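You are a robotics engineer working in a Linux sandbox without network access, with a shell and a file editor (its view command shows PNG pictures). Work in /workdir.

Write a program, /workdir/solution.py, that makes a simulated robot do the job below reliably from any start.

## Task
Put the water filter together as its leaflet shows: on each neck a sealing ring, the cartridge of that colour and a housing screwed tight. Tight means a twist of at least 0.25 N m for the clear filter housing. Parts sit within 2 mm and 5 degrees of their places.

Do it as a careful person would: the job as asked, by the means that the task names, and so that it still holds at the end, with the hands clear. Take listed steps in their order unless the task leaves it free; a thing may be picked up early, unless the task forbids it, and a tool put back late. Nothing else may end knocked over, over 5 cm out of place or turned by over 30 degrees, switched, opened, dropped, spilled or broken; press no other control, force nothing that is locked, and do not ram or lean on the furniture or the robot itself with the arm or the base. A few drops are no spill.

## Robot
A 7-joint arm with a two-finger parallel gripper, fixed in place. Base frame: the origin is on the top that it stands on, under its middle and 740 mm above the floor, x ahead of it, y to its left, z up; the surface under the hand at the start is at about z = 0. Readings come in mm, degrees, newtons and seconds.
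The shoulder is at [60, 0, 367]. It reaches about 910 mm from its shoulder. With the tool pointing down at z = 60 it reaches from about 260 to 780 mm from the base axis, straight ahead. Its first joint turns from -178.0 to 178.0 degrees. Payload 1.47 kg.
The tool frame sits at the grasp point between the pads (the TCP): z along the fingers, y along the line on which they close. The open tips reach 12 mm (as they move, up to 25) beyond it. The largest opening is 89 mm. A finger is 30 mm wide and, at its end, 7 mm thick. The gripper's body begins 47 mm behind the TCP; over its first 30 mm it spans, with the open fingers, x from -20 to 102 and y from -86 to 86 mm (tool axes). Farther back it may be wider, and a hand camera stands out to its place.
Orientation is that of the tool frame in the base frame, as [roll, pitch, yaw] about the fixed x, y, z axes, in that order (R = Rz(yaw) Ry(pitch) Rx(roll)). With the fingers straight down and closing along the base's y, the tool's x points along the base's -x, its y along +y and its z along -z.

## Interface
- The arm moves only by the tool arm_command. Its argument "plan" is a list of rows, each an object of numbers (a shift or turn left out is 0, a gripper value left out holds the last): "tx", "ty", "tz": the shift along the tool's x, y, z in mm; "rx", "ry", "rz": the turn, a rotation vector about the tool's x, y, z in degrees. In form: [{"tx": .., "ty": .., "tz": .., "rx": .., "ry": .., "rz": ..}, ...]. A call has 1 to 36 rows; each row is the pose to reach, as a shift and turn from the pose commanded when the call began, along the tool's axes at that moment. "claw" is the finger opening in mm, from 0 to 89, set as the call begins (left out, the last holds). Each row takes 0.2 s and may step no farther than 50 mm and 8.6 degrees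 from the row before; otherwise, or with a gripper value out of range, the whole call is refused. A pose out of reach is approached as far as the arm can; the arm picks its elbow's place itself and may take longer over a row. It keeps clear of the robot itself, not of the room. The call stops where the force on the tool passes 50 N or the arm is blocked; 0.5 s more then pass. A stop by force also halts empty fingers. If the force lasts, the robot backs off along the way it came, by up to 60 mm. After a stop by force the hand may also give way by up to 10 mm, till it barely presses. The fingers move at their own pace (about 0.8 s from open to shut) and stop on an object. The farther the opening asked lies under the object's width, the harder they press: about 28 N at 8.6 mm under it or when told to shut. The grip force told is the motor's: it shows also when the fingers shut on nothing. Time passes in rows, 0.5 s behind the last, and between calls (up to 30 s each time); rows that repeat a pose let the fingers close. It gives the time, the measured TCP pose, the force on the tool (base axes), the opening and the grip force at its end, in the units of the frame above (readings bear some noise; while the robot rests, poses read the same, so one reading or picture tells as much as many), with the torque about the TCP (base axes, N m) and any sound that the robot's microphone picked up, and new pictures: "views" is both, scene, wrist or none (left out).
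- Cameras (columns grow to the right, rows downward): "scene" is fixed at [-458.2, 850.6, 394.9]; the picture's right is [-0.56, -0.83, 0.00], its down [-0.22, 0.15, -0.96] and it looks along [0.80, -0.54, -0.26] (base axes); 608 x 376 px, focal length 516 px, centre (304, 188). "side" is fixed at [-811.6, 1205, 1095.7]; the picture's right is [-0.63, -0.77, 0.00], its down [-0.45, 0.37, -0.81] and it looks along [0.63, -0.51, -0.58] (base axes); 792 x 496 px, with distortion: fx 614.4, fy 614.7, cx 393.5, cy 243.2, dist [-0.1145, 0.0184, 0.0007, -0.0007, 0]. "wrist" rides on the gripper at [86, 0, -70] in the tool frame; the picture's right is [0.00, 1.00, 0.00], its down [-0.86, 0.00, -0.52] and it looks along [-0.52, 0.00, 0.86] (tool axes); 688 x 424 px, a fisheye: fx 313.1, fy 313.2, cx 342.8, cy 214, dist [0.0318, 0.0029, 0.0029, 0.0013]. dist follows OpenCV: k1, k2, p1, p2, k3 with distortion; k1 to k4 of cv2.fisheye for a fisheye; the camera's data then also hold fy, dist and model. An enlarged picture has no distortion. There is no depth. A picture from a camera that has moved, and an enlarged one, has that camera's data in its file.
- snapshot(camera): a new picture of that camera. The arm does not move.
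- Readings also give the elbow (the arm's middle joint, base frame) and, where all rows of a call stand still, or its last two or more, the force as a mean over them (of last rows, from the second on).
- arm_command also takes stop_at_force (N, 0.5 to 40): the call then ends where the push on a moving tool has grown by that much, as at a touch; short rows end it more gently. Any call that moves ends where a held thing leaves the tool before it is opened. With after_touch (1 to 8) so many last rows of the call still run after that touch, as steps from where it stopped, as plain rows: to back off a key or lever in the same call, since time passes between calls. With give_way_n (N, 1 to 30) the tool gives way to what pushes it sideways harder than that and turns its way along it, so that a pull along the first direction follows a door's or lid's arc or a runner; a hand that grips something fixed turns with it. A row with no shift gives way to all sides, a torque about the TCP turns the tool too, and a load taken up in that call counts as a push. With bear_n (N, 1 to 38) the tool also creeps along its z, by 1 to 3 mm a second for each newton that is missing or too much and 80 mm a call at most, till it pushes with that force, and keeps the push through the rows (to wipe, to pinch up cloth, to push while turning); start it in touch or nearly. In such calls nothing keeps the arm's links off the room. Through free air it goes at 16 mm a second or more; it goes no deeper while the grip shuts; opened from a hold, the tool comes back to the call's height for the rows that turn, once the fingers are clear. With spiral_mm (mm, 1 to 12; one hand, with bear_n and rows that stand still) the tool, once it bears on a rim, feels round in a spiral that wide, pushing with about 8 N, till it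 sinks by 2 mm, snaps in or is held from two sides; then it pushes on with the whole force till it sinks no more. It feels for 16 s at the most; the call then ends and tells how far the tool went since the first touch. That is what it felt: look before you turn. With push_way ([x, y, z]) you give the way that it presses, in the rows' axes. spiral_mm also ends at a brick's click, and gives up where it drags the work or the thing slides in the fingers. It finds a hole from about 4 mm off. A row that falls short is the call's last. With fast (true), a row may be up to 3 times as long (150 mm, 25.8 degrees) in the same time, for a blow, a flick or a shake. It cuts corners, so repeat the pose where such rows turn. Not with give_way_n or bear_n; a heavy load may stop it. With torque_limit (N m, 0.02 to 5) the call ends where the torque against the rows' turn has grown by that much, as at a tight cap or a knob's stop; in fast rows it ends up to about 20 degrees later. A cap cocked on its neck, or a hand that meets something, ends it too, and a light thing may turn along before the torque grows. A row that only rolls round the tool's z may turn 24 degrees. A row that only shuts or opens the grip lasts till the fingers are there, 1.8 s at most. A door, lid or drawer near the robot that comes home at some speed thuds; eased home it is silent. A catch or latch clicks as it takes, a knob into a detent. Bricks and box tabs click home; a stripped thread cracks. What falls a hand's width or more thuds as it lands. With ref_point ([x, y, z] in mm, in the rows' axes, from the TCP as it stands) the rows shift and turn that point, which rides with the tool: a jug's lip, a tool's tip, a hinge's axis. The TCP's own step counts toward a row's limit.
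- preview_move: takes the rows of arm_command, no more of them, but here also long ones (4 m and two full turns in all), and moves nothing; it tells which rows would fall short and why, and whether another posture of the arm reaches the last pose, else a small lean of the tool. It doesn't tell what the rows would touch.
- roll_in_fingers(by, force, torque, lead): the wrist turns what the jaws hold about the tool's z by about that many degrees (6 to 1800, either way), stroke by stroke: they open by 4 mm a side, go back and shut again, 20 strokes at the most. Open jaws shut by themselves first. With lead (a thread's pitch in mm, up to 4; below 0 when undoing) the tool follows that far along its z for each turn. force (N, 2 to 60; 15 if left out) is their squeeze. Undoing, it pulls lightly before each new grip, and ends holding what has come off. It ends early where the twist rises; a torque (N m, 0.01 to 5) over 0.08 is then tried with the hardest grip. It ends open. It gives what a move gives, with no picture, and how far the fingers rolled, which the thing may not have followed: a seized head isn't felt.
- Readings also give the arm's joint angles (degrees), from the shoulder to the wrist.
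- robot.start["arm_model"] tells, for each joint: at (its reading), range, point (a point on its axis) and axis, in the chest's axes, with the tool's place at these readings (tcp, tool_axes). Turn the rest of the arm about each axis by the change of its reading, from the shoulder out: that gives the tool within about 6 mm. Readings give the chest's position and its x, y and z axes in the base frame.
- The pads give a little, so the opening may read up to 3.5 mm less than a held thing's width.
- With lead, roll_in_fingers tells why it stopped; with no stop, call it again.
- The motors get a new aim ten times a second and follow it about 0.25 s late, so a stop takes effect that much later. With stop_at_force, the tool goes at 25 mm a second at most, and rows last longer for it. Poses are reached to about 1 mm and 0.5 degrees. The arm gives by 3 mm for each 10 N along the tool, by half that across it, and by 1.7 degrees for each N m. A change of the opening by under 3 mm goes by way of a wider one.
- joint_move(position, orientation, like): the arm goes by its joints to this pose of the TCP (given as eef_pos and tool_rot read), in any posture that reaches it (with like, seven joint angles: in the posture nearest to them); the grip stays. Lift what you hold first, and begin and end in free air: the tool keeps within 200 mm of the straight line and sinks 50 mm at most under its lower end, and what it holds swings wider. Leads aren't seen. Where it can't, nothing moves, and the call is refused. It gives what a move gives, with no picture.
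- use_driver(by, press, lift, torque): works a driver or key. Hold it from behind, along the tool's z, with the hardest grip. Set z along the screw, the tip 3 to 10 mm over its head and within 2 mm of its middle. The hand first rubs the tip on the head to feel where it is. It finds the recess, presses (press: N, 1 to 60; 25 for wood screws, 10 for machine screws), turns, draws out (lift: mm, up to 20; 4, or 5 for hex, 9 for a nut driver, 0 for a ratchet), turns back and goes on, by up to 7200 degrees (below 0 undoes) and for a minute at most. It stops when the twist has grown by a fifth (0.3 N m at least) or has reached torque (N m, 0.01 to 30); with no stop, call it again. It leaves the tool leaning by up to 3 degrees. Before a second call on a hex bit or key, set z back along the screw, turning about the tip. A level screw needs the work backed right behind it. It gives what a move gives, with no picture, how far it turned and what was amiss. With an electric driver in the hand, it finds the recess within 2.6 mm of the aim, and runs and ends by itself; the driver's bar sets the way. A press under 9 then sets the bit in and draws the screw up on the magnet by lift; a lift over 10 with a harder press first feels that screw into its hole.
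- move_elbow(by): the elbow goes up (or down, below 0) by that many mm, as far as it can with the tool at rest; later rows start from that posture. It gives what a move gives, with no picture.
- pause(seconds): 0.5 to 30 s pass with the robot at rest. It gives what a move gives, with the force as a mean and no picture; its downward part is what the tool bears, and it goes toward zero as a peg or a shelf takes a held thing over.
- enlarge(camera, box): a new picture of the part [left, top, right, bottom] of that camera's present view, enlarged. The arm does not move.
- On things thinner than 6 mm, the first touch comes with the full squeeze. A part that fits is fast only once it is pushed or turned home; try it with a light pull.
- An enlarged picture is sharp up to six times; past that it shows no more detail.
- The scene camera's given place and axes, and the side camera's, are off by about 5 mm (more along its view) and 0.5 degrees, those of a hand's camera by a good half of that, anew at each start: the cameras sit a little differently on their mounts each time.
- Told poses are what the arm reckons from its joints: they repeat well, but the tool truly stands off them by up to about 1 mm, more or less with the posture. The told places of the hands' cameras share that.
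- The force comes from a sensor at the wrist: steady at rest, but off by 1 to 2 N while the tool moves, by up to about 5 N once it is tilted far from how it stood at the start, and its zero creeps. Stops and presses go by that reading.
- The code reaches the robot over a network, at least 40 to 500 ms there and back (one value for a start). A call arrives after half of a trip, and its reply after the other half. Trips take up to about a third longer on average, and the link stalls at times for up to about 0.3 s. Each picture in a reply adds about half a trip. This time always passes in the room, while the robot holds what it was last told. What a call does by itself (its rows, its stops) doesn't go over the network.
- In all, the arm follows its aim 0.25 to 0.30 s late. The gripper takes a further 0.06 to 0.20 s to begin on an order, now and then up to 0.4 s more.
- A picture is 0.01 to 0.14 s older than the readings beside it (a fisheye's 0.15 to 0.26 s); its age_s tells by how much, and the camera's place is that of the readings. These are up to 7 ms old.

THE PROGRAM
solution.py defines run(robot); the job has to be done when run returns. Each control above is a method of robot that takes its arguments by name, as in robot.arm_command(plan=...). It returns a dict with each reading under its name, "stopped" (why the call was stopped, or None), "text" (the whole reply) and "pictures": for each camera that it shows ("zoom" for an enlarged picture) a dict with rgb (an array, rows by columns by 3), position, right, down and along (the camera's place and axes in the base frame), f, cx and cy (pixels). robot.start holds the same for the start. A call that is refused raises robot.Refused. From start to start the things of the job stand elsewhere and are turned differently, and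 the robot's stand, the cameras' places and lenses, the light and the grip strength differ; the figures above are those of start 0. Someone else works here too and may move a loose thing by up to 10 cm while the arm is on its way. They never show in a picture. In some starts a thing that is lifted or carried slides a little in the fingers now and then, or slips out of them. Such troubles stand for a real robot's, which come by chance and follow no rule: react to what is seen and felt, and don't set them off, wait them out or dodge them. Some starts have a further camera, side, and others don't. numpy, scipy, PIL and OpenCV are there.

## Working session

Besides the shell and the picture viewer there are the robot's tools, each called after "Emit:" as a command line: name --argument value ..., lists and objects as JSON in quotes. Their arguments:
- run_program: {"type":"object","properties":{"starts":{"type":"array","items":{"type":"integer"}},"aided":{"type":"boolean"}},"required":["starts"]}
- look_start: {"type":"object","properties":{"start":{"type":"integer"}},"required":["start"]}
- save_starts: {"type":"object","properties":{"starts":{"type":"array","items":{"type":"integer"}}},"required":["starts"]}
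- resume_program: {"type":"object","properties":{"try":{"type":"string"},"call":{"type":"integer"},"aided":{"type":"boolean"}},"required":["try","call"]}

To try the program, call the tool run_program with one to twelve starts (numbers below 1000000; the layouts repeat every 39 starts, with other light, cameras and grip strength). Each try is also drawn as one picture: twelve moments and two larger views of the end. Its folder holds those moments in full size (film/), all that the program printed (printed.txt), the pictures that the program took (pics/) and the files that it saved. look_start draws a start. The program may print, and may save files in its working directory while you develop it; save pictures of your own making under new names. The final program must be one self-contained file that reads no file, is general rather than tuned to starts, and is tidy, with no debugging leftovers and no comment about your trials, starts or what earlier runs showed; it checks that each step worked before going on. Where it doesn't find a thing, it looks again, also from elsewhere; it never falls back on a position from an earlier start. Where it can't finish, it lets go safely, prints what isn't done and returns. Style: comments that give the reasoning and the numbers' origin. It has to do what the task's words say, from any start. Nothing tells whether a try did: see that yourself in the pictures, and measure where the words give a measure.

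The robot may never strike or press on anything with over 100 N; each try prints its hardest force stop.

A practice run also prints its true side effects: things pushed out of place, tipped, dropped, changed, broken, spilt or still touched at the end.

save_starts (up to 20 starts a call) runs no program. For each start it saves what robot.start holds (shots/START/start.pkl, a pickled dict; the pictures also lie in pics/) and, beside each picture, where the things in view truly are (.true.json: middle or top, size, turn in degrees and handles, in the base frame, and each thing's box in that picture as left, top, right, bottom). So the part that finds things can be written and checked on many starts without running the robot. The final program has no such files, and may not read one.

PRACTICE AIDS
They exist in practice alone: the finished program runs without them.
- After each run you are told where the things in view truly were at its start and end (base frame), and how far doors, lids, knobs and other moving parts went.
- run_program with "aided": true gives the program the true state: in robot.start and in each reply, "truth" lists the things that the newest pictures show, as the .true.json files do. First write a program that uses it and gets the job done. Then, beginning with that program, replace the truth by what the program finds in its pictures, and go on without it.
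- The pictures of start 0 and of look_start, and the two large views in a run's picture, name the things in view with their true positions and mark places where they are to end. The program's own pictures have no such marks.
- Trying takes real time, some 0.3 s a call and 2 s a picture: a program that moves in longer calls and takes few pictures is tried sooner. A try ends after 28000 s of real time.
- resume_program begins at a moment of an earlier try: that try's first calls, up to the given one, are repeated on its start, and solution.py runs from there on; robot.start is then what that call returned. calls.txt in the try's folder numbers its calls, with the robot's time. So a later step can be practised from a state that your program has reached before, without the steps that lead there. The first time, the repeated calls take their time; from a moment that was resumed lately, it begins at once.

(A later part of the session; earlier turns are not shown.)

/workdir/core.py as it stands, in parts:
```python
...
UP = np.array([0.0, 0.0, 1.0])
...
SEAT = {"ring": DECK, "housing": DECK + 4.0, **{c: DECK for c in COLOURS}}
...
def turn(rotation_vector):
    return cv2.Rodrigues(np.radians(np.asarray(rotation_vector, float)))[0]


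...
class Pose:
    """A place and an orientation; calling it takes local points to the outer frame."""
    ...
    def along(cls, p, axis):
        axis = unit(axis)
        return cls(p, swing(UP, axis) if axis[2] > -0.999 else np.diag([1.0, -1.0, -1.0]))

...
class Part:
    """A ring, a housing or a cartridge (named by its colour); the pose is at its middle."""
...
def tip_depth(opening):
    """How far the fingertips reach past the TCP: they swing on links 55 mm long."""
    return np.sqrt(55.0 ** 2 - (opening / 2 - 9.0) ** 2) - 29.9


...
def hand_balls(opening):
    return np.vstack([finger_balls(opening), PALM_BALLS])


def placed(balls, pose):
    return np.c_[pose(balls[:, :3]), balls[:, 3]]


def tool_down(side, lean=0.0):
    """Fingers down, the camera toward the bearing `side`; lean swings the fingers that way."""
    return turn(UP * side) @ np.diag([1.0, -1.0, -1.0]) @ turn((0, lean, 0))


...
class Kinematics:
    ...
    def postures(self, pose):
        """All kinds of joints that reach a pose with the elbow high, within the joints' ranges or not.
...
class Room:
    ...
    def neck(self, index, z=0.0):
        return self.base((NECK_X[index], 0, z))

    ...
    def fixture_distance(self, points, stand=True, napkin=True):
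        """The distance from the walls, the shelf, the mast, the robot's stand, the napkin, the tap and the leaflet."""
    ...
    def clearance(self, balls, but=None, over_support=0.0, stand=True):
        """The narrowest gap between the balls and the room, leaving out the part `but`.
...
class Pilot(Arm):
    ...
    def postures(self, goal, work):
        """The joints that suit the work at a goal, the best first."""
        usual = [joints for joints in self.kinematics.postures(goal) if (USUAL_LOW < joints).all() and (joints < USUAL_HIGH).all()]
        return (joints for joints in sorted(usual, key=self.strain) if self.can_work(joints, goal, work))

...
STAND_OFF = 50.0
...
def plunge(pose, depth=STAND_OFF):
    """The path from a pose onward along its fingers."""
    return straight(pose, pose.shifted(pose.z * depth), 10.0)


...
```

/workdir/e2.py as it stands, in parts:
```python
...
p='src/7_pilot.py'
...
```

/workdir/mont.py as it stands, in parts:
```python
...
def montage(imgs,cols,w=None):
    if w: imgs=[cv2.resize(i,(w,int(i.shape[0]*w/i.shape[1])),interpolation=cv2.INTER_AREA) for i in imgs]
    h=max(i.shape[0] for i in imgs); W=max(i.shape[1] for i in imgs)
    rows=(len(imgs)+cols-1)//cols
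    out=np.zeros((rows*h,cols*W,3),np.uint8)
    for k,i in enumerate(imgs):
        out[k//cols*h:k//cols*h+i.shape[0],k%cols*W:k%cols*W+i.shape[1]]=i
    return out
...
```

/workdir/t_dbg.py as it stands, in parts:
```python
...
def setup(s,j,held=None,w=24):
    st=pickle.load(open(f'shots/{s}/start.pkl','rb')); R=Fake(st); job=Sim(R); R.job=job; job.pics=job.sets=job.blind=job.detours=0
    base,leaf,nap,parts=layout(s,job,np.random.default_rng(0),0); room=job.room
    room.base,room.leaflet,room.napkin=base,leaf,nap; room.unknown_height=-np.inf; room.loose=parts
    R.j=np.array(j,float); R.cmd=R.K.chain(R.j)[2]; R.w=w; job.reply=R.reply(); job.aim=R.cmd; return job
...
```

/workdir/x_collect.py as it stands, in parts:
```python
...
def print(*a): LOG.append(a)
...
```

```bash
cd /workdir && cat src/2_arm.py src/3_room.py
```

```text
# ---------------------------------------------------------------- the arm

# The wrist lies this far behind the TCP.
WRIST = 247.0


def tip_depth(opening):
    """How far the fingertips reach past the TCP: they swing on links 55 mm long."""
    return np.sqrt(55.0 ** 2 - (opening / 2 - 9.0) ** 2) - 29.9


def finger_balls(opening):
    """The fingers and their links as balls (x, y, z, radius) in the tool frame."""
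    tip, half = tip_depth(opening), opening / 2
    balls = [(x, half + 3.5, up, 3.5) for x in (-11.5, -4, 4, 11.5) for up in (3.5, 11, 19, 27, 35)]
    balls += [(x, half + 8, up, 4.5) for x in (-6, 6) for up in (11, 20, 29)]
    balls += [(x, half + out, up, 9) for x in (-7, 7) for out, up in ((11, 44), (19, 53), (26, 62))]
    # The outer link has a knee. It swings about a pin 35 mm off the middle and 91 mm behind the TCP.
    sin, cos = (half - 9.0) / 55, (tip + 29.9) / 55
    balls += [(x, 35 + out * cos + down * sin, tip + 91 + out * sin - down * cos, 9) for x in (-7, 7) for out, down in ((15, 50), (10, 28))]
    return np.array([(x, side * y, tip - up, r) for side in (-1, 1) for x, y, up, r in balls])


# The gripper's body, its cable box, the flange, and the camera on its strut.
PALM_BALLS = np.array(
    [(x, y, -57, 10) for x in (-12, 0, 12) for y in (-38, -19, 0, 19, 38)]
    + [(x, y, z, 22) for x in (-15, 15) for y in (-28, 0, 28) for z in (-80, -105, -130)]
    + [(-40, 0, z, 20) for z in (-98, -120)] + [(0, 0, -168, 52)]
    + [(91, 0, -79, 21), (70, 0, -98, 9), (55, 0, -110, 9)], float)


def hand_balls(opening):
    return np.vstack([finger_balls(opening), PALM_BALLS])


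def placed(balls, pose):
    return np.c_[pose(balls[:, :3]), balls[:, 3]]


def tool_down(side, lean=0.0):
    """Fingers down, the camera toward the bearing `side`; lean swings the fingers that way."""
    return turn(UP * side) @ np.diag([1.0, -1.0, -1.0]) @ turn((0, lean, 0))


def lean_and_twist(pose):
    """Splits an orientation into a lean and the camera's bearing from straight outward.

    The last joint reads about minus that twist, so it must not be taken through 180.
    """
    lean = swing(-UP, pose.z)
    return turn_of(lean), wrap(bearing(lean.T @ pose.rot[:, 0]) - bearing(pose.p - AXIS))


def divide(start, goal, count):
    """At least `count` poses along a straight line, the start left out."""
    rotation, count = turn_of(start.rot.T @ goal.rot), max(1, int(np.ceil(count)))
    return [Pose(start.p + (goal.p - start.p) * s, start.rot @ turn(rotation * s)) for s in np.arange(1, count + 1) / count]


def straight(start, goal, step):
    """The same with steps of `step` mm and 7.5 degrees at most; a row may turn 8.6."""
    return divide(start, goal, max(np.linalg.norm(goal.p - start.p) / step, np.linalg.norm(turn_of(start.rot.T @ goal.rot)) / 7.5))


def sweep(start, goal, step, bulge=0.0):
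    """Poses from start to goal that bend round the robot's column, by `bulge` more, and spare the last joint."""
    ends = [pose.p - AXIS for pose in (start, goal)]
    nearest = min(np.hypot(*ends[0][:2]), np.hypot(*ends[1][:2]), 330.0)
    (lean0, twist0), (lean1, twist1) = lean_and_twist(start), lean_and_twist(goal)

    def at(s):
        p = ends[0] + (ends[1] - ends[0]) * s
        p[:2] *= max(1.0, (nearest + bulge * np.sin(np.pi * s)) / np.hypot(*p[:2]))
        return Pose(p + AXIS, turn(lean0 + (lean1 - lean0) * s) @ tool_down(bearing(p) + twist0 + (twist1 - twist0) * s))

    shares = np.linspace(0, 1, 41)
    poses = [at(s) for s in shares]
    rows = np.cumsum([0] + [max(np.linalg.norm(b.p - a.p) / step, np.linalg.norm(turn_of(a.rot.T @ b.rot)) / 7.5, 1e-6)
                            for a, b in zip(poses, poses[1:])])
    count = int(np.ceil(rows[-1]))
    return [at(s) for s in np.interp(np.arange(1, count + 1) / count * rows[-1], rows, shares)]


def shoulder_joints(rot):
    """The angles about z, y and z that make up a rotation; of the two answers, that with the last one nearer to 0."""
    angles = np.degrees(np.arctan2([rot[1, 2], np.hypot(*rot[:2, 2]), rot[2, 1]], [rot[0, 2], rot[2, 2], -rot[2, 0]]))
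    return angles if abs(angles[2]) <= 90 else wrap(angles * (1, -1, 1) + (180, 0, 180))


def wrist_joints(rot, hinge):
    """The same for the wrist, where the direction of the middle joint's axis, `hinge`, picks the answer."""
    first = bearing(hinge) - 90
    rest = turn(-UP * first) @ rot
    return wrap(np.r_[first, np.degrees(np.arctan2([rest[0, 2], rest[1, 0]], [rest[2, 2], rest[1, 1]]))])


class Kinematics:
    """The arm's joints, to tell beforehand what is in reach and where the links would be."""

    def __init__(self, start):
        model = start["arm_model"]
        chest = Pose(start["chest position"], np.transpose(start["chest axes"]))
        self.at = np.array(model["at"], float)
        self.limits = np.array(model["range"], float)
        self.points = chest(model["point"])
        self.axes = unit(np.array(model["axis"]) @ chest.rot.T)
        self.tool = Pose.read(start)
        self.stretched = self.chain(np.zeros(7))

    def chain(self, joints):
        rot, shift, points, axes = np.eye(3), np.zeros(3), [], []
        for point, axis, angle in zip(self.points, self.axes, joints - self.at):
            points.append(rot @ point + shift)
            axes.append(rot @ axis)
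            rot = rot @ turn(axis * angle)
            shift = points[-1] - rot @ point
        return np.array(points), np.array(axes), Pose(shift, rot) @ self.tool

    def jacobian(self, joints):
        """The tool's pose and how it moves with each joint; a turn of one radian counts like a shift of 200 mm."""
        points, axes, tool = self.chain(joints)
        return tool, np.hstack([np.cross(axes, tool.p - points), axes * 200]).T

    def leverage(self, joints):
        """The tool's way for one radian of the joints, in its worst direction. Near 0, small steps make the joints fly."""
        return np.linalg.svd(self.jacobian(joints)[1], compute_uv=False)[-1]

    def solve(self, pose, joints):
        """The least change of the joints that reaches the pose, as the arm itself picks it; else None."""
        for _ in range(14):
            joints = np.clip(joints, self.limits[:, 0] + 3, self.limits[:, 1] - 3)
            tool, jacobian = self.jacobian(joints)
            error = np.r_[pose.p - tool.p, cv2.Rodrigues(pose.rot @ tool.rot.T)[0].ravel() * 200]
            if np.linalg.norm(error) < 0.5:
                return joints
            change = np.degrees(jacobian.T @ np.linalg.solve(jacobian @ jacobian.T + 30 * np.eye(6), error))
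            joints = joints + change * min(1.0, 25.0 / np.abs(change).max())
        return None

    def postures(self, pose):
        """All kinds of joints that reach a pose with the elbow high, within the joints' ranges or not.

        The wrist stands 76 mm to one side of the tool's axis. Mostly that is the robot's side,
        but places near the robot are only reached with the wrist swung round, and the elbow with it.
        """
        points, _, tool = self.stretched
        links = np.array([points[3] - points[1], points[5] - points[3]])
        lengths = np.linalg.norm(links, axis=1)
        centre = pose((0, 0, -WRIST)) - points[1]
        sideways = unit(np.cross(pose.z, heading(bearing(centre))))
        around = wrap(np.arange(0, 360, 2.0))
        offset = circle(len(around))[:, :2] @ [np.cross(sideways, pose.z), sideways]
        wrist, hinge = centre - 76 * offset, np.cross(offset, pose.z)
        # Shoulder, elbow and wrist make a triangle, which swivels till the forearm is square to the wrist's hinge.
        span, line = np.linalg.norm(wrist, axis=1, keepdims=True), unit(wrist)
        with np.errstate(invalid="ignore", divide="ignore"):
            corners = np.arccos((lengths ** 2 + span ** 2 - lengths[::-1] ** 2) / (2 * lengths * span))
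            slopes = np.arccos(line[:, 2:]) + corners * (-1, 1) - np.arctan2(links[:, 0], links[:, 2])
            forearm = unit(wrist * (1, 1, 0)) * np.sin(slopes[:, 1:]) + UP * np.cos(slopes[:, 1:])
            fixed = line * (forearm * line).sum(1, keepdims=True)
            a, b, c = ((vector * hinge).sum(1, keepdims=True) for vector in (forearm - fixed, np.cross(line, forearm), fixed))
            swivels = wrap(np.degrees(np.arctan2(b, a) + np.arccos(-c / np.hypot(a, b)) * (-1, 1)))
        taken = []
        for i, swivel in sorted(((i, swivels[i, k]) for i, k in np.argwhere(np.abs(swivels) < 70)), key=lambda item: abs(item[1])):
            if all(max(abs(around[i] - other), abs(swivel - swivelled)) > 12 for other, swivelled in taken):
                taken.append((around[i], swivel))
                upper, fore = np.degrees(slopes[i])
                upper_arm, lower_arm = (turn(line[i] * swivel) @ turn(UP * bearing(line[i])) @ turn((0, slope, 0)) for slope in (upper, fore))
                yield np.r_[shoulder_joints(upper_arm), fore - upper, wrist_joints(lower_arm.T @ pose.rot @ tool.rot.T, hinge[i] @ lower_arm)]

    def track(self, path, joints):
        """The joints at the start and along the path; None if the arm would fall short."""
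        found = [joints]
        for pose in path:
            found.append(self.solve(pose, found[-1]))
            if found[-1] is None:
                return None
        return found

    def link_balls(self, joints):
        """The wrist, the forearm, which runs back along the fifth axis, the elbow with its motor on the right, and the upper arm's end."""
        points, axes, tool = self.chain(joints)
        wrist = [np.r_[tool((0, 0, -z)), 50] for z in (205, 245)]
        forearm = [np.r_[points[5] - axes[4] * back, 65] for back in range(0, 301, 60)]
        return np.array(wrist + forearm + [np.r_[points[3], 58], np.r_[points[3] - axes[3] * 55, 52], np.r_[points[2], 45]])


class Arm:
    """Sends poses of the base frame to the robot and keeps the latest readings."""

    def __init__(self, robot):
        self.robot = robot
        self.kinematics = Kinematics(robot.start)
        self.reply = robot.start
        self.aim = Pose.read(robot.start)
        # The part in the fingers, with its pose in the tool frame.
        self.held = None

    @property
    def pose(self):
        return Pose.read(self.reply)

    @property
    def joints(self):
        return np.array(self.reply["joint angles"], float)

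    @property
    def opening(self):
        return self.reply["gripper_width"]

    def rows(self, poses):
        rows, last = [], np.zeros(3)
        for pose in poses:
            rotation = turn_of(self.aim.rot.T @ pose.rot)
            # Past half a turn the vector flips; the long way round keeps the rows continuous.
            other = rotation - 360 * unit(rotation)
            last = other if np.linalg.norm(other - last) < np.linalg.norm(rotation - last) else rotation
            values = np.r_[self.aim.local(pose.p), last]
            rows.append(dict(zip(("tx", "ty", "tz", "rx", "ry", "rz"), map(float, values))))
        return rows

    def can_follow(self, poses):
        picked = [poses[i] for i in sorted(set(np.linspace(0, len(poses) - 1, 36).round().astype(int)))]
        try:
            return "fall short" not in self.robot.preview_move(plan=self.rows(picked))["text"]
        except self.robot.Refused:
            return False

    def take_reply(self, reply):
        """Notes a reply; the fingers close further as soon as a held part has left them."""
        self.reply = reply
        if self.held is not None and self.opening < GRIP_WIDTH[self.held.kind] - 7:
            name, self.held = name_of(self.held.kind), None
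            self.rejoin()
            raise Trouble("the %s slipped out of the fingers" % name)

    def send(self, poses, **options):
        """Follows the poses; returns why it stopped early, or None."""
        for first in range(0, len(poses), 36):
            chunk = poses[first:first + 36]
            reply = self.robot.arm_command(plan=self.rows(chunk), **options)
            self.aim = Pose.read(reply) if reply["stopped"] else chunk[-1]
            self.take_reply(reply)
            if reply["stopped"]:
                return reply["stopped"]
        return None

    def follow(self, poses):
        """Follows the poses through free air and comes to rest, so that pictures are sharp."""
        stopped = self.send(poses + poses[-1:])
        miss, twist = self.pose.p - self.aim.p, turn_of(self.aim.rot.T @ self.pose.rot)
        # The joints stick within about 1 mm of their aim. More than that is a true offset; of less, a third is taken for one.
        share = 1.0 if np.linalg.norm(miss) > 2 or np.linalg.norm(twist) > 1.5 else 0.33
        self.aim = Pose(self.aim.p + miss * share, self.aim.rot @ turn(twist * share))
        if stopped or np.linalg.norm(miss) > 10:
            raise Trouble("the arm did not arrive: %s" % (stopped or "it fell short"))

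    def go(self, goal, step=30.0):
        self.follow(straight(self.aim, goal, step))

    def go_by_joints(self, pose, joints):
        orientation = Rotation.from_matrix(pose.rot).as_euler("xyz", degrees=True)
        reply = self.robot.joint_move(position=pose.p.tolist(), orientation=orientation.tolist(), like=joints.tolist())
        self.aim = Pose.read(reply)
        self.take_reply(reply)
        if reply["stopped"]:
            raise Trouble("the arm did not arrive: " + reply["stopped"])

    def feel(self, goal, force):
        """Goes toward a pose in a guarded move, the last 10 mm at 7 mm a second; True if something pushed back."""
        way = goal.p - self.aim.p
        near = goal.shifted(-unit(way) * min(10.0, np.linalg.norm(way)))
        return self.send(straight(self.aim, near, 4.5) + straight(near, goal, 1.4) + [goal], stop_at_force=force) is not None

    def push_down(self, force, **options):
        self.send([self.aim] * 15, bear_n=force, push_way=(-UP @ self.aim.rot).tolist(), **options)

    def claw(self, opening):
        self.held = None
        self.send([self.aim], claw=float(opening))

    def open_to(self, opening):
        if abs(self.opening - opening) > 1.5:
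            self.claw(opening)

    def rejoin(self):
        """Takes the measured pose for the aim: friction and pushing make the two drift apart."""
        self.aim = self.pose


# ---------------------------------------------------------------- room to move

def box_distance(points, low, high):
    outside = np.maximum(low - points, points - high)
    return np.linalg.norm(np.maximum(outside, 0), axis=-1) + np.minimum(outside.max(-1), 0)


def cylinder_distance(points, radius, low, high):
    outside = np.stack([np.hypot(points[:, 0], points[:, 1]) - radius,
                        np.maximum(low - points[:, 2], points[:, 2] - high)], -1)
    return np.linalg.norm(np.maximum(outside, 0), axis=-1) + np.minimum(outside.max(-1), 0)


def segment_distance(points, a, b):
    share = np.clip((points - a) @ (b - a) / ((b - a) @ (b - a)), 0, 1)
    return np.linalg.norm(points - a - share[:, None] * (b - a), axis=-1)


def part_distance(points, part):
    return cylinder_distance(part.pose.local(points), part.radius, -part.length / 2, part.length / 2)


class Room:
    """What is known to stand around: the board, the base, the leaflet and the parts."""

    def __init__(self):
        self.board = self.base = self.leaflet = self.napkin = None
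        self.loose = []
        self.stacks = [[] for _ in NECK_X]
        # Till things have been found, anything under this height may be in the way.
        self.unknown_height = LEAFLET_HEIGHT

    def neck(self, index, z=0.0):
        return self.base((NECK_X[index], 0, z))

    def seated(self, kind, index):
        return Part(kind, Pose(self.neck(index, SEAT[kind] + SIZE[kind][1] / 2)))

    def necks(self):
        """The necks as parts, for telling what they hide."""
        return [Part("neck", Pose(self.neck(index, (DECK + RIM) / 2)), (NECK_OUTER - 1, RIM - DECK - 2)) for index in range(3)]

    def parts(self, but=None):
        fitted = [self.seated(kind, index) for index, stack in enumerate(self.stacks) for kind in stack]
        return [part for part in self.loose if part is not but] + fitted

    def floor(self, points):
        """The height of the table, the board or the base's deck under the points."""
        points = np.atleast_2d(points)
        height = np.where((np.abs(self.board.local(points)[:, :2]) < BOARD_HALF).all(1), BOARD_TOP, 0.0)
        if self.base is not None:
            inside = self.base.local(points)[:, :2]
            height[((inside > BODY_LOW) & (inside < BODY_HIGH)).all(1)] = DECK
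        return height

    def support_distance(self, points):
        """The distance from what parts rest on: the table, the board, its rails and the base with its necks."""
        on_board = self.board.local(points)
        x, y, z = on_board.T
        by_rail = np.c_[x - RAILS_X, np.minimum(np.abs(y), np.abs(np.abs(y) - RAILS_APART)), z]
        found = [z, box_distance(on_board, np.r_[-BOARD_HALF, -50], np.r_[BOARD_HALF, BOARD_TOP]),
                 box_distance(by_rail, RAIL_LOW, RAIL_HIGH)]
        if self.base is not None:
            on_base = self.base.local(points)
            found.append(box_distance(on_base, np.r_[BODY_LOW, 0], np.r_[BODY_HIGH, DECK]))
            found += [cylinder_distance(on_base - (x, 0, 0), THREAD_RADIUS, 0, RIM) for x in NECK_X]
        return np.min(found, 0)

    def fixture_distance(self, points, stand=True, napkin=True):
        """The distance from the walls, the shelf, the mast, the robot's stand, the napkin, the tap and the leaflet."""
        on_board = self.board.local(points)
        found = [TABLE_HALF[1] - on_board[:, 1], TABLE_HALF[0] - on_board[:, 0],
                 np.maximum(80 - on_board[:, 1], 735 - points[:, 2]), points[:, 2] - self.unknown_height,
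                 cylinder_distance(points - MAST, 27, 100, 1200)]
        if stand:
            found += [box_distance(points, PLATE_LOW, PLATE_HIGH), cylinder_distance(points, FOOT_RADIUS, 0, 70),
                      cylinder_distance(points - AXIS, COLUMN_RADIUS, 100, 400)]
        if napkin and self.napkin is not None:
            found.append(cylinder_distance(points - self.napkin[0], self.napkin[1], 0, 30))
        if self.base is not None:
            on_base = self.base.local(points)
            found += [segment_distance(on_base, a, b) - 5 for a, b in zip(TAP, TAP[1:])]
        if self.leaflet is not None:
            x, y, z = self.leaflet.local(points).T
            face = (z * LEAFLET_RUN - y * LEAFLET_HEIGHT) / np.hypot(LEAFLET_RUN, LEAFLET_HEIGHT)
            gaps = np.stack([np.abs(x) - LEAFLET_HALF, np.max([face, y - LEAFLET_DEPTH, z - LEAFLET_HEIGHT], 0)], -1)
            found.append(np.linalg.norm(np.maximum(gaps, 0), axis=-1) + np.minimum(gaps.max(-1), 0))
        return np.min(found, 0)

    def clearance(self, balls, but=None, over_support=0.0, stand=True):
        """The narrowest gap between the balls and the room, leaving out the part `but`.

        The supports' heights are known much better than the rest, so the caller may credit
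        the gap to them with `over_support`.
        """
        points = balls[:, :3]
        # The napkin gives way, so it does not bar the grip on a part that has fallen on it.
        on_napkin = but is not None and self.napkin is not None and flat_distance(but.pose.p, self.napkin[0]) < self.napkin[1]
        found = [self.fixture_distance(points, stand, not on_napkin), self.support_distance(points) + over_support]
        found += [part_distance(points, part) for part in self.parts(but)]
        return float((np.min(found, 0) - balls[:, 3]).min())
```

```bash
cd /workdir && ls runs/043_start192/pics/*zoom.png | awk -F/ '{print $4}' | tr '\n' ' '; echo; sed -n 95,150p runs/043_start192/calls.txt | tr '\n' ';'; echo; cat mont.py; cat src/1_common.py | sed -n 1,75p
```

```text
033_zoom.png 037_zoom.png 041_zoom.png 045_zoom.png 049_zoom.png 053_zoom.png 071_zoom.png 082_zoom.png 085_zoom.png 089_zoom.png 092_zoom.png 109_zoom.png 117_zoom.png 127_zoom.png 131_zoom.png 134_zoom.png 165_zoom.png 180_zoom.png 193_zoom.png 201_zoom.png 204_zoom.png 214_zoom.png 247_zoom.png 251_zoom.png 254_zoom.png 258_zoom.png 261_zoom.png 327_zoom.png 330_zoom.png 334_zoom.png 338_zoom.png 341_zoom.png 417_zoom.png 420_zoom.png 424_zoom.png 427_zoom.png 430_zoom.png 495_zoom.png 498_zoom.png 501_zoom.png 505_zoom.png 508_zoom.png 578_zoom.png 581_zoom.png 584_zoom.png 588_zoom.png 591_zoom.png 655_zoom.png 658_zoom.png 661_zoom.png 664_zoom.png 667_zoom.png 735_zoom.png 738_zoom.png 741_zoom.png 745_zoom.png 748_zoom.png 
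95 144.3 s enlarge;96 145.8 s preview_move;97 147.2 s arm_command;98 148.7 s joint_move;99 150.2 s joint_move;100 151.7 s joint_move;101 153.3 s joint_move;102 153.4 s preview_move;103 154.7 s arm_command;104 154.8 s enlarge;105 155.1 s preview_move;106 158.3 s arm_command;107 158.4 s enlarge;108 159.4 s preview_move;109 161.0 s arm_command;110 161.1 s enlarge;111 162.3 s arm_command;112 166.7 s arm_command;113 167.7 s arm_command;114 169.0 s arm_command;115 176.6 s preview_move;116 179.8 s arm_command;117 181.3 s joint_move;118 183.1 s joint_move;119 185.3 s joint_move;120 186.2 s preview_move;121 190.1 s arm_command;122 190.3 s preview_move;123 191.4 s arm_command;124 193.1 s joint_move;125 194.7 s joint_move;126 194.9 s preview_move;127 197.0 s arm_command;128 197.1 s enlarge;129 198.6 s preview_move;130 200.2 s arm_command;131 202.0 s joint_move;132 202.9 s preview_move;133 206.0 s arm_command;134 206.1 s preview_move;135 208.6 s arm_command;136 208.7 s enlarge;137 210.7 s preview_move;138 211.0 s preview_move;139 213.3 s arm_command;140 215.4 s joint_move;141 216.8 s joint_move;142 218.5 s joint_move;143 220.2 s joint_move;144 221.9 s joint_move;145 224.2 s joint_move;146 224.4 s preview_move;147 226.2 s arm_command;148 226.3 s enlarge;149 226.7 s preview_move;150 227.7 s arm_command;
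import sys,pickle,cv2,numpy as np
def montage(imgs,cols,w=None):
    if w: imgs=[cv2.resize(i,(w,int(i.shape[0]*w/i.shape[1])),interpolation=cv2.INTER_AREA) for i in imgs]
    h=max(i.shape[0] for i in imgs); W=max(i.shape[1] for i in imgs)
    rows=(len(imgs)+cols-1)//cols
    out=np.zeros((rows*h,cols*W,3),np.uint8)
    for k,i in enumerate(imgs):
        out[k//cols*h:k//cols*h+i.shape[0],k%cols*W:k%cols*W+i.shape[1]]=i
    return out
if __name__=='__main__':
    cam=sys.argv[1]; ims=[]
    for s in sys.argv[2:]:
        st=pickle.load(open(f'shots/{s}/start.pkl','rb'))
        im=st['pictures'][cam]['rgb'][:,:,::-1].copy()
        cv2.putText(im,s,(10,25),0,0.8,(0,255,255),2)
        ims.append(im)
    cv2.imwrite('m.png',montage(ims,3))
"""Puts a three-stage water filter together: rings, then cartridges, then housings.

Lengths are in mm and angles in degrees. The sizes below are those of the kit and of
the robot, measured on close-up pictures and by touch; all places are found by sight.
"""
import itertools
from contextlib import suppress
from functools import cached_property

import cv2
import numpy as np
from scipy.ndimage import map_coordinates
from scipy.optimize import least_squares, minimize
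from scipy.spatial.transform import Rotation

UP = np.array([0.0, 0.0, 1.0])

# The green parts board. Its frame has x along it and y away from the robot.
BOARD_HALF = np.array([370.0, 150.0])
BOARD_TOP = 12.0
# Three pairs of rails, which hold the rings off the board: their x, the pairs' spacing, and one rail's box.
RAILS_X, RAILS_APART, RAIL_LOW, RAIL_HIGH = -215.0, 95.0, np.array([-34.0, 7.0, 0.0]), np.array([34.0, 11.0, 20.0])
TABLE_HALF = np.array([620.0, 395.0])

# The filter base. Its frame is under the middle neck, with x toward the tap.
DECK = 40.0
RIM = 56.0
NECK_X = (-85.0, 0.0, 85.0)
NECK_INNER, NECK_OUTER, THREAD_RADIUS = 17.8, 20.0, 20.8
LABEL_Y, LABEL_HALF = -40.0, np.array([20.0, 7.0])
BODY_LOW, BODY_HIGH = np.array([-132.0, -52.0]), np.array([160.0, 40.0])
TAP = np.array([[148.0, 21, 40], [148, 21, 112], [160, 21, 136], [185, 21, 144], [208, 21, 127]])
PITCH = 2.0

# The parts: outer radius and length. A part's axis points up once it is fitted.
COLOURS = ("white", "black", "orange")
SIZE = {"ring": (27.15, 4.0), "housing": (25.5, 102.0), **{c: (16.0, 80.0) for c in COLOURS}}
# Once fitted, rings and cartridges rest on the deck and housings on their rings.
SEAT = {"ring": DECK, "housing": DECK + 4.0, **{c: DECK for c in COLOURS}}
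# The opening that reads in a grip, and the one for coming and going: about 5 mm to spare on each side.
# A ring's curved wall holds the flat pads apart by twice its thickness.
GRIP_WIDTH = {"ring": 11.0, "housing": 48.4, **{c: 31.6 for c in COLOURS}}
CLEAR_WIDTH = {"ring": 24.0, "housing": 62.0, **{c: 44.0 for c in COLOURS}}
# Their outlines in pictures, as radius, low end and high end; rounded edges make them a little short.
RING_EDGE, RING_HOLE = (27.15, -1.45, 1.45), (21.5, -1.45, 1.45)
CARTRIDGE_EDGE = (15.85, -39.4, 39.4)
COLLAR, COLLAR_BORE = (26.9, -50.3, -32.5), (21.5, -50.3, -31.2)
TUBE_WALL, BUTTON = (21.5, -26.0, 37.0), (7.85, 47.75, 50.4)

# The leaflet is an A3 card leaning back on a foot.
LEAFLET_HALF, LEAFLET_RUN, LEAFLET_HEIGHT, LEAFLET_DEPTH = 210.0, 130.0, 265.0, 195.0

# The robot's first axis, the plate that it stands on, that plate's round foot and the camera mast.
AXIS = np.array([60.0, 0.0, 0.0])
PLATE_LOW, PLATE_HIGH, FOOT_RADIUS = np.array([-139.0, -131.0, 66.0]), np.array([139.0, 210.0, 101.0]), 123.0
MAST = np.array([-96.0, 178.0, 0.0])
# The arm stops itself 68 mm from its first axis; 14 mm more leave room to lean the hand.
COLUMN_RADIUS = 82.0


class Trouble(Exception):
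    """A step did not work; the caller looks again and retries."""


def name_of(kind):
    return kind + " cartridge" if kind in COLOURS else kind


def unit(v):
    v = np.asarray(v, float)
    return v / (np.linalg.norm(v, axis=-1, keepdims=True) + 1e-12)


def turn(rotation_vector):
    return cv2.Rodrigues(np.radians(np.asarray(rotation_vector, float)))[0]
```

```bash
cd /workdir && python3 - <<'E'
from mont import *
ims=[]
for n in (165,180,193,201,204,214,258,261,338):
    im=cv2.imread(f'runs/043_start192/pics/{n:03d}_zoom.png'); cv2.putText(im,str(n),(10,30),0,1,(0,255,255),2)
    s=420/max(im.shape[:2]); ims.append(cv2.resize(im,None,fx=s,fy=s,interpolation=cv2.INTER_AREA))
cv2.imwrite('m.png',montage(ims,3))
E
sed -n 150,215p runs/043_start192/calls.txt | tr '\n' ';'
```

```text
150 227.7 s arm_command;151 230.5 s arm_command;152 231.8 s arm_command;153 231.9 s preview_move;154 233.8 s arm_command;155 233.8 s enlarge;156 234.3 s preview_move;157 236.5 s arm_command;158 236.6 s enlarge;159 238.0 s preview_move;160 239.0 s arm_command;161 240.6 s joint_move;162 242.2 s joint_move;163 243.7 s joint_move;164 245.2 s joint_move;165 245.4 s preview_move;166 246.4 s arm_command;167 246.5 s enlarge;168 249.9 s arm_command;169 251.3 s preview_move;170 253.1 s arm_command;171 253.4 s preview_move;172 258.2 s arm_command;173 259.9 s arm_command;174 260.0 s snapshot;175 260.3 s preview_move;176 262.5 s arm_command;177 262.6 s snapshot;178 262.9 s preview_move;179 265.3 s arm_command;180 265.4 s snapshot;181 265.7 s preview_move;182 267.5 s arm_command;183 267.6 s snapshot;184 267.9 s preview_move;185 270.9 s arm_command;186 271.1 s snapshot;187 271.3 s preview_move;188 273.5 s arm_command;189 273.6 s snapshot;190 273.9 s preview_move;191 276.4 s arm_command;192 276.4 s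 snapshot;193 276.7 s preview_move;194 279.1 s arm_command;195 279.2 s snapshot;196 281.7 s preview_move;197 287.4 s arm_command;198 287.4 s enlarge;199 287.8 s preview_move;200 292.4 s arm_command;201 292.5 s enlarge;202 292.8 s preview_move;203 297.4 s arm_command;204 297.5 s enlarge;205 308.5 s preview_move;206 312.7 s arm_command;207 312.8 s enlarge;208 313.3 s preview_move;209 316.7 s arm_command;210 316.8 s enlarge;211 319.2 s arm_command;212 320.2 s preview_move;213 322.3 s arm_command;214 322.5 s preview_move;215 325.1 s arm_command;
```

View /workdir/m.png

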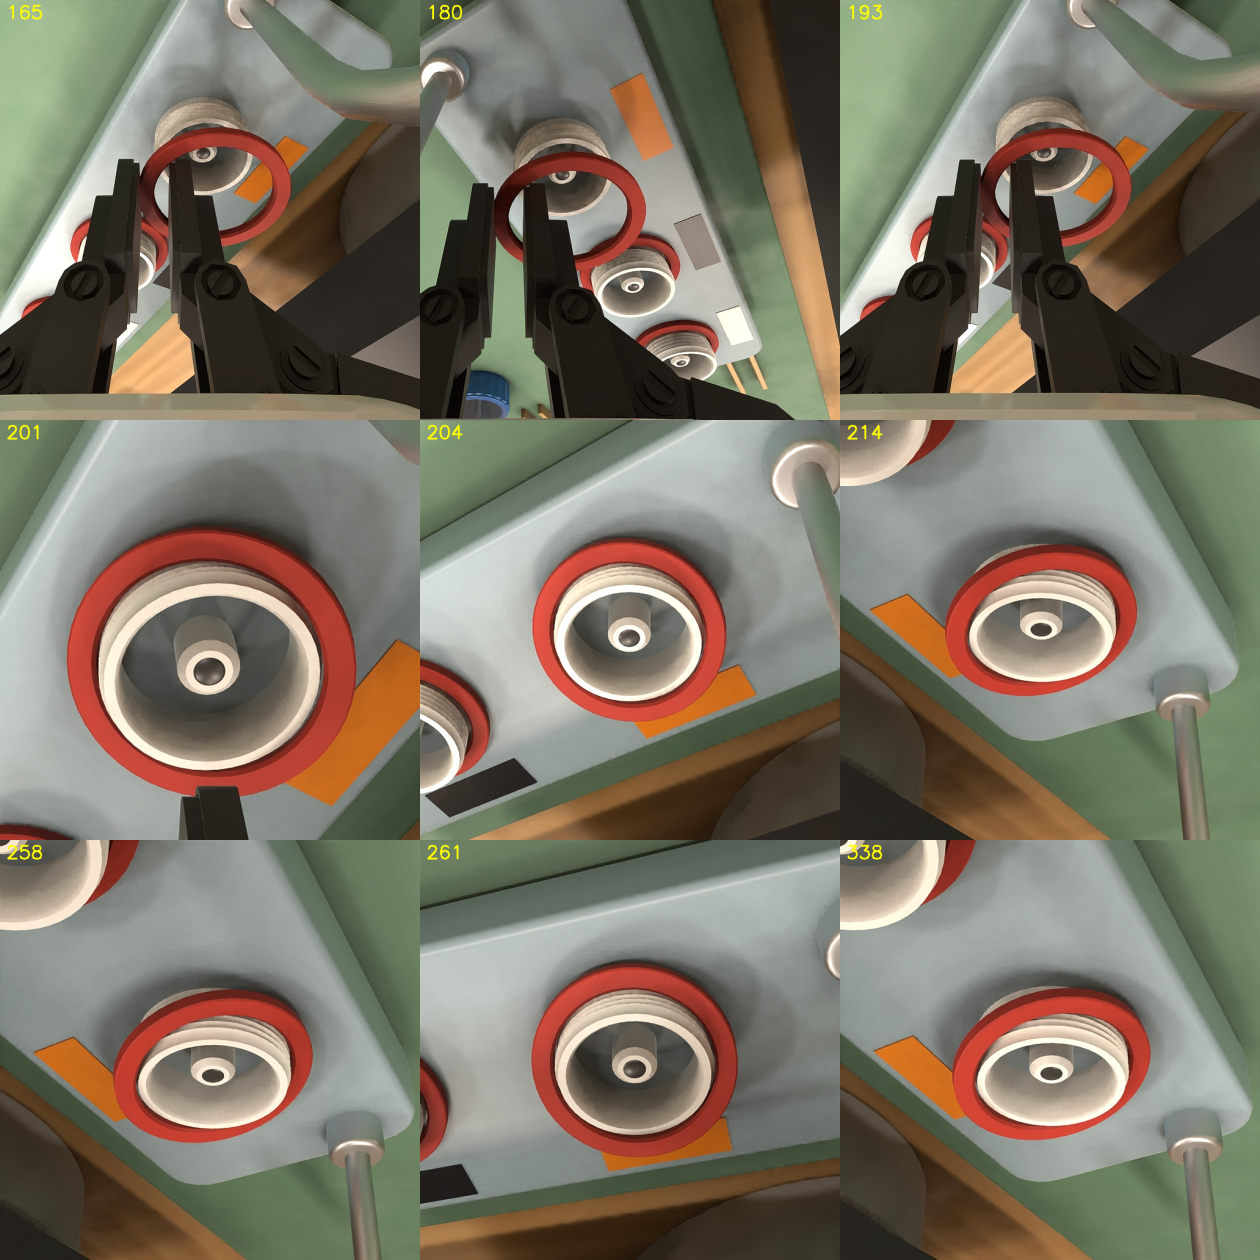

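```bash
cd /workdir && cat t_plan.py; echo ------; cat t_dbg.py
```

```text
"""offline planner test: python3 t_plan.py [-v] [-r seed] layouts..."""
import sys,pickle,glob,json,time,traceback
import core
from core import *
np.set_printoptions(suppress=True,precision=0,linewidth=200)
def things(s):
    th={}
    for f in glob.glob(f'shots/{s}/pics/*.true.json'):
        for t in json.load(open(f))['things']: th[(t['name'],tuple(t['centre']))]=t
    return list(th.values())
class Refused(Exception): pass
class Fake:
    Refused=Refused
    def __init__(s,start):
        s.start=start; s.K=Kinematics(start); s.j=np.array(start['joint angles']); s.cmd=Pose.read(start); s.w=88.8; s.grip=0; s.t=0; s.calls=0; s.lev=99; s.rolls=0; s.j7=0; s.refs=0; s.heldhops=0; s.hops=0; s.jump=0; s.short=0; s.top=0; s.tilt=0; s.tops=[]; s.j5=0
    def reply(s,stopped=None):
        s.calls+=1; _,_,P=s.K.chain(s.j); pts=s.K.chain(s.j)[0]
        return {'eef_pos':P.p.tolist(),'tool_rot':Rotation.from_matrix(P.rot).as_euler('xyz',degrees=True).tolist(),'joint angles':s.j.tolist(),'gripper_width':s.w,'grasp_force':0,'stopped':stopped,'time':s.t,'elbow':pts[3],'force':[0,0,0]}
    def poses(s,plan): return [s.cmd@Pose((r['tx'],r['ty'],r['tz']),turn((r['rx'],r['ry'],r['rz']))) for r in plan]
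    def run(s,poses):
        for P in poses:
            j=s.K.solve(P,s.j)
            if j is None: s.short+=1; s.cmd=s.K.chain(s.j)[2]; return
            s.jump=max(s.jump,np.abs(j-s.j)[:6].max()); s.j=j; s.cmd=P; s.j5=max(s.j5,np.abs(j[[0,2,4]]).max()); s.lev=min(s.lev,s.K.leverage(j)); s.t+=.2
            if V and s.K.leverage(j)<19: print('      LOW %.0f'%s.K.leverage(j),[f.name for f in traceback.extract_stack()[3:-2]],P.p,j)
    def arm_command(s,plan,claw=None,**k):
        if claw is not None: s.w=max(claw,s.grip if claw==0 else 0); s.t+=1
        s.run(s.poses(plan)); s.t+=.5; return s.reply()
    def preview_move(s,plan): return {'text':'ok' if s.K.track(s.poses(plan),s.j) else 'fall short'}
    def joint_move(s,position,orientation,like):
        like=np.array(like); u=np.random.default_rng(np.abs(np.round(like[:6]/14)+50).astype(int)).random(); v=np.random.default_rng(np.abs(like*100).astype(int)).random()
        bad=s.K.chain(like)[0][3][1]>60 and like[1]<-28; odd=like[5]<-10
        if v<((1 if u<.25 else .7 if u<.6 else .1) if bad else (1 if u<.06 else .5 if u<.2 else 0) if odd else (1 if u<.01 else .02)): s.refs+=1; raise Refused('no way')
        P,J=s.K.jacobian(like); n=np.linalg.svd(J)[2][-1]
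        j=s.K.solve(P,like+n*.055*(n@(s.K.limits.mean(1)-like)))
        j0=s.j; s.j=like if j is None else j; s.cmd=s.K.chain(s.j)[2]
        if s.job.held is not None:
            for q in np.linspace(j0,s.j,5): Q=s.K.chain(q)[2]; s.top=max(s.top,Q.p[2]); s.tilt=max(s.tilt,angle_between(Q.z,-UP))
        pass; s.t+=1.5; s.hops+=1; s.heldhops+=s.job.held is not None; return s.reply()
    def roll_in_fingers(s,by,**k):
        if s.j[6]+by>125: s.j7+=1
        s.rolls+=by; s.run([s.cmd@Pose(rot=turn(UP*a)) for a in range(12,by+1,12)]); s.t+=8; s.w=72
        return s.reply('torque asked for' if s.rolls%1080==0 else None)
V='-v' in sys.argv; FLIP=-90 if '-f' in sys.argv else 90
class Sim(Job):
    def close_up(self,*a): self.pics+=1; return None
    def snapshot(self): self.pics+=1; return View(self.lens)
    def measure_held(self,view): pass
    def take(self,part,grips):
        self.robot.grip=GRIP_WIDTH[part.kind]; r=super().take(part,grips); self.robot.grip=0
        if V and r: print('   took',part.kind,part.pose.p,'angle %.0f'%angle_in_hand(self.held),self.joints)
        return r
    def set_down(self,*a):
        self.sets+=1; p=super().set_down(*a); p.pose=resting(p,self.room).pose
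        if V: print('   set',p.kind,p.pose.p,p.pose.z*57,self.joints)
        return p
    def sits_home(self,part,index): return True
    def travel(self,goals,work=lambda g:[],choice=4):
        t=time.time(); h=self.robot.hops; r=super().travel(goals,work,choice)
        if V and (r is None or self.robot.hops>h or time.time()-t>3): print('     travel',sys._getframe(1).f_code.co_name,None if r is None else r.p,'hops',self.robot.hops-h,self.joints,'%.1fs'%(time.time()-t))
        if r is None and sys._getframe(1).f_code.co_name=='face': self.blind+=1
        self.detours+=self.robot.hops>h
        R=self.robot
        if R.top: R.tops.append('%d/%d'%(R.top,R.tilt)); R.top=R.tilt=0
        return r
core.measure_part=lambda views,part,b,room:(part,1.0)
core.fit_part=lambda views,part,*a,**k:(part,1.0)
core.fit_base=lambda views,base,*a:(base,1.0)
core.upside_down=lambda v,p:False
def layout(s,job,rng,shake):
    T=things(s); rings=[t for t in T if 'ring' in t['name']]; y=rings[0]['yaw']+180
    r=np.array([t['centre'] for t in rings]); B=Pose.flat(*(r.mean(0)[:2]+215*heading(y)[:2]),y)
    if len(rings)!=3 or B.local(AXIS)[1]>0:
        b=[t for t in T if 'board' in t['name']][0]; B=Pose.flat(*b['centre'][:2],b['yaw'])
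    room=job.room; room.board=B; base=B@Pose((-15,-60,0))
    L=[t for t in T if 'leaflet' in t['name']]
    leaf=(Pose.flat(*L[0]['centre'][:2],L[0]['yaw']) if L else B@Pose((50,275,0)))@Pose((0,-91,0))
    N=[t for t in T if 'napkin' in t['name']]; nap=(np.r_[N[0]['centre'][:2],0],110.) if N else None
    parts=[Part('ring',B@Pose((-215,v,22))) for v in (-95,0,95)]
    for t in T:
        k='housing' if 'housing' in t['name'] else t['name'].split()[0] if 'cartridge' in t['name'] else None
        if k: parts.append(Part(k,Pose.along(t['centre'],heading(t['yaw']+FLIP) if t['tilt']>45 else UP)))
    if not L:
        def gap(u):
            room.leaflet=B@Pose((u,184,0)); return min(30,min(room.fixture_distance(p.outline_points()).min() for p in parts))
        room.unknown_height=-np.inf; leaf=B@Pose((max((50,20,80,-11,110),key=gap),184,0)); room.leaflet=None; room.unknown_height=LEAFLET_HEIGHT
    return base,leaf,nap,parts
def one(s,seed):
    rng=np.random.default_rng(seed); st=pickle.load(open(f'shots/{s}/start.pkl','rb')); R=Fake(st); job=Sim(R); R.job=job; job.pics=job.sets=job.blind=job.detours=0
    base,leaf,nap,parts=layout(s,job,rng,0); room=job.room; t0=time.time(); note=''
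    try:
        job.go(raised(job.aim,320)); job.look_round(NEAR_SPOTS)
        room.base,room.leaflet,room.napkin=base,leaf,nap; room.unknown_height=OVER_PARTS
        nb=len(job.base_views()); job.labels=COLOURS; room.unknown_height=-np.inf; room.loose=parts
        if nb<3: note+=' baseviews%d'%nb
        if seed:
            for p in parts:
                if rng.random()<.4:
                    for _ in range(30):
                        q=Part(p.kind,p.pose.shifted(heading(rng.uniform(0,360))*rng.uniform(30,100)))
                        if seed%2==0 and q.kind!='ring': q.pose=Pose.along(q.pose.p,heading(rng.uniform(0,360)))
                        q=resting(q,room); pts=q.outline_points()
                        if room.clearance(np.c_[pts,np.zeros(len(pts))],but=p,over_support=10)>9 and np.ptp(room.floor(pts))==0 and room.floor(pts)[0]<DECK and (np.abs(room.board.local(q.pose.p)[:2])<TABLE_HALF-40).all(): p.pose=q.pose; break
        while min(map(len,room.stacks))<3:
            k,i=job.next_step()
            if not any(p.kind==k for p in room.loose): room.stacks[i].append(k); note+=' no-'+k; continue
            if V: print('fit',k,i)
            try: job.fit(k,i)
            except Trouble as e:
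                p=min((p for p in room.loose if p.kind==k),key=lambda p:flat_distance(p.pose.p,room.neck(i)),default=None)
                note+=' FAIL[%s %d: %s %s]'%(k,i,e,None if p is None else (p.pose.p,p.pose.z*57,round(flat_distance(p.pose.p,AXIS))))
                if job.held is None and p is not None: room.loose.remove(p)
                job.held=None; room.stacks[i].append(k); job.let_go()
    except Exception: note+=traceback.format_exc()[-500:]
    note+=' jmax%d tops '%R.j5+' '.join(R.tops)
    if R.j7: note+=' J7x%d'%R.j7
    print(s,seed,'t%.0f calls %d pics %d sets %d blind %d detours %d hops %d/%d ref %d/%d lev %.0f jump %.0f short %d cpu %.0f'%(R.t,R.calls,job.pics,job.sets,job.blind,job.detours,R.hops,R.heldhops,R.refs,len(job.refused),R.lev,R.jump,R.short,time.time()-t0),note,flush=True)
if __name__=='__main__':
    a=[x for x in sys.argv[1:] if x not in ('-v','-f')]; seed=0
    if a and a[0]=='-r': seed=int(a[1]); a=a[2:]
    for s in map(int,a): one(s,seed)
------
import sys; sys.argv=sys.argv[:1]
from t_plan import *
def setup(s,j,held=None,w=24):
    st=pickle.load(open(f'shots/{s}/start.pkl','rb')); R=Fake(st); job=Sim(R); R.job=job; job.pics=job.sets=job.blind=job.detours=0
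    base,leaf,nap,parts=layout(s,job,np.random.default_rng(0),0); room=job.room
    room.base,room.leaflet,room.napkin=base,leaf,nap; room.unknown_height=-np.inf; room.loose=parts
    R.j=np.array(j,float); R.cmd=R.K.chain(R.j)[2]; R.w=w; job.reply=R.reply(); job.aim=R.cmd; return job
if __name__=='__main__':
  for j in ([-38,-45,-79,169,-69,48,142],[58,-35,-98,165,-77,36,-8]):
    job=setup(21,j); K=job.kinematics; print(job.aim.p,job.link_gap(job.joints),K.leverage(job.joints))
    jj=job.joints
    for P in straight(job.aim,raised(job.aim,300),20):
        jj=K.solve(P,jj)
        if jj is None: print('none'); break
        print(P.p,jj,round(K.leverage(jj)),round(job.link_gap(jj)),round(job.gap(P)),K.chain(jj)[0][3])
def load(run,call,j,w=44):
    s=int(run.split('start')[1])%39; job=setup(s,j,w=w)
    def ob(o):
        if isinstance(o, tuple) and isinstance(o[0], str) and o[0] in 'PT': return Pose(o[1], o[2]) if o[0] == 'P' else Part(o[1], ob(o[2]))
        if isinstance(o, list): return [ob(x) for x in o]
        return o
    state,room=pickle.load(open('runs/%s/state_%03d.pkl'%(run,call),'rb'))
    for k,v in room.items(): setattr(job.room,k,ob(v))
    job.labels=state['labels']; return job
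```

```bash
cd /workdir && export OMP_NUM_THREADS=1 OPENBLAS_NUM_THREADS=1 && cat > t_press.py <<'E'
from t_dbg import *
job=setup(36,[0,-20,0,140,0,50,0],w=46); room=job.room
room.loose=[p for p in room.loose if p.kind!='ring']; room.stacks=[['ring'],['ring'],[]]
part=Part('ring',Pose.along(room.neck(2,51),turn((0,10,0))@UP)); room.loose.append(part)
print(room.neck(2))
for opening in (46.,):
  h=SEAT['ring']+4+tip_depth(opening)+6
  balls=hand_balls(opening)
  for side in range(0,360,15):
    g=Pose(room.neck(2,h+STAND_OFF),tool_down(side)); w=plunge(g)
    c=min(room.clearance(placed(balls,p),but=part,over_support=10.) for p in w)
    b=placed(balls,w[-1]); fx=room.fixture_distance(b[:,:3])-b[:,3]; i=fx.argmin()
    print(side,'clear %.1f'%c,'fix %.1f'%fx[i],balls[i],'postures',len(list(job.postures(g,w))))
E
python3 t_press.py
```

```text
[219.  45.   0.]
0 clear 0.6 fix 0.6 [  7.  62. -46.   9.] postures 0
15 clear -6.1 fix -6.1 [  7.  62. -46.   9.] postures 0
30 clear -4.6 fix -4.6 [ -7.  62. -46.   9.] postures 0
45 clear 10.1 fix 10.1 [ -7.  62. -46.   9.] postures 0
60 clear 12.5 fix 20.4 [ -7. -62. -46.   9.] postures 0
75 clear 12.5 fix 17.0 [ -7. -62. -46.   9.] postures 0
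90 clear 12.5 fix 13.0 [ -7. -62. -46.   9.] postures 0
105 clear 12.1 fix 12.1 [ -7. -62. -46.   9.] postures 0
120 clear 12.5 fix 12.5 [  7. -62. -46.   9.] postures 0
135 clear 12.5 fix 19.2 [  7. -62. -46.   9.] postures 0
150 clear 12.5 fix 17.9 [ 91.   0. -79.  21.] postures 0
165 clear -4.2 fix -4.2 [ 91.   0. -79.  21.] postures 0
180 clear -21.5 fix -21.5 [ 91.   0. -79.  21.] postures 0
195 clear -28.7 fix -28.7 [ 91.   0. -79.  21.] postures 0
210 clear -22.8 fix -22.8 [ 91.   0. -79.  21.] postures 0
225 clear -6.4 fix -6.4 [ 91.   0. -79.  21.] postures 0
240 clear 12.5 fix 15.4 [ 91.   0. -79.  21.] postures 0
255 clear 12.5 fix 17.0 [  7.  62. -46.   9.] postures 0
270 clear -2.5 fix -2.5 [ 91.   0. -79.  21.] postures 0
285 clear -14.1 fix -14.1 [ 91.   0. -79.  21.] postures 0
300 clear 2.4 fix 2.4 [ 91.   0. -79.  21.] postures 0
315 clear 12.5 fix 19.2 [ -7.  62. -46.   9.] postures 0
330 clear 12.5 fix 24.4 [ 15.  28. -80.  22.] postures 0
345 clear 12.5 fix 16.3 [  7.  49. -39.   9.] postures 0
```

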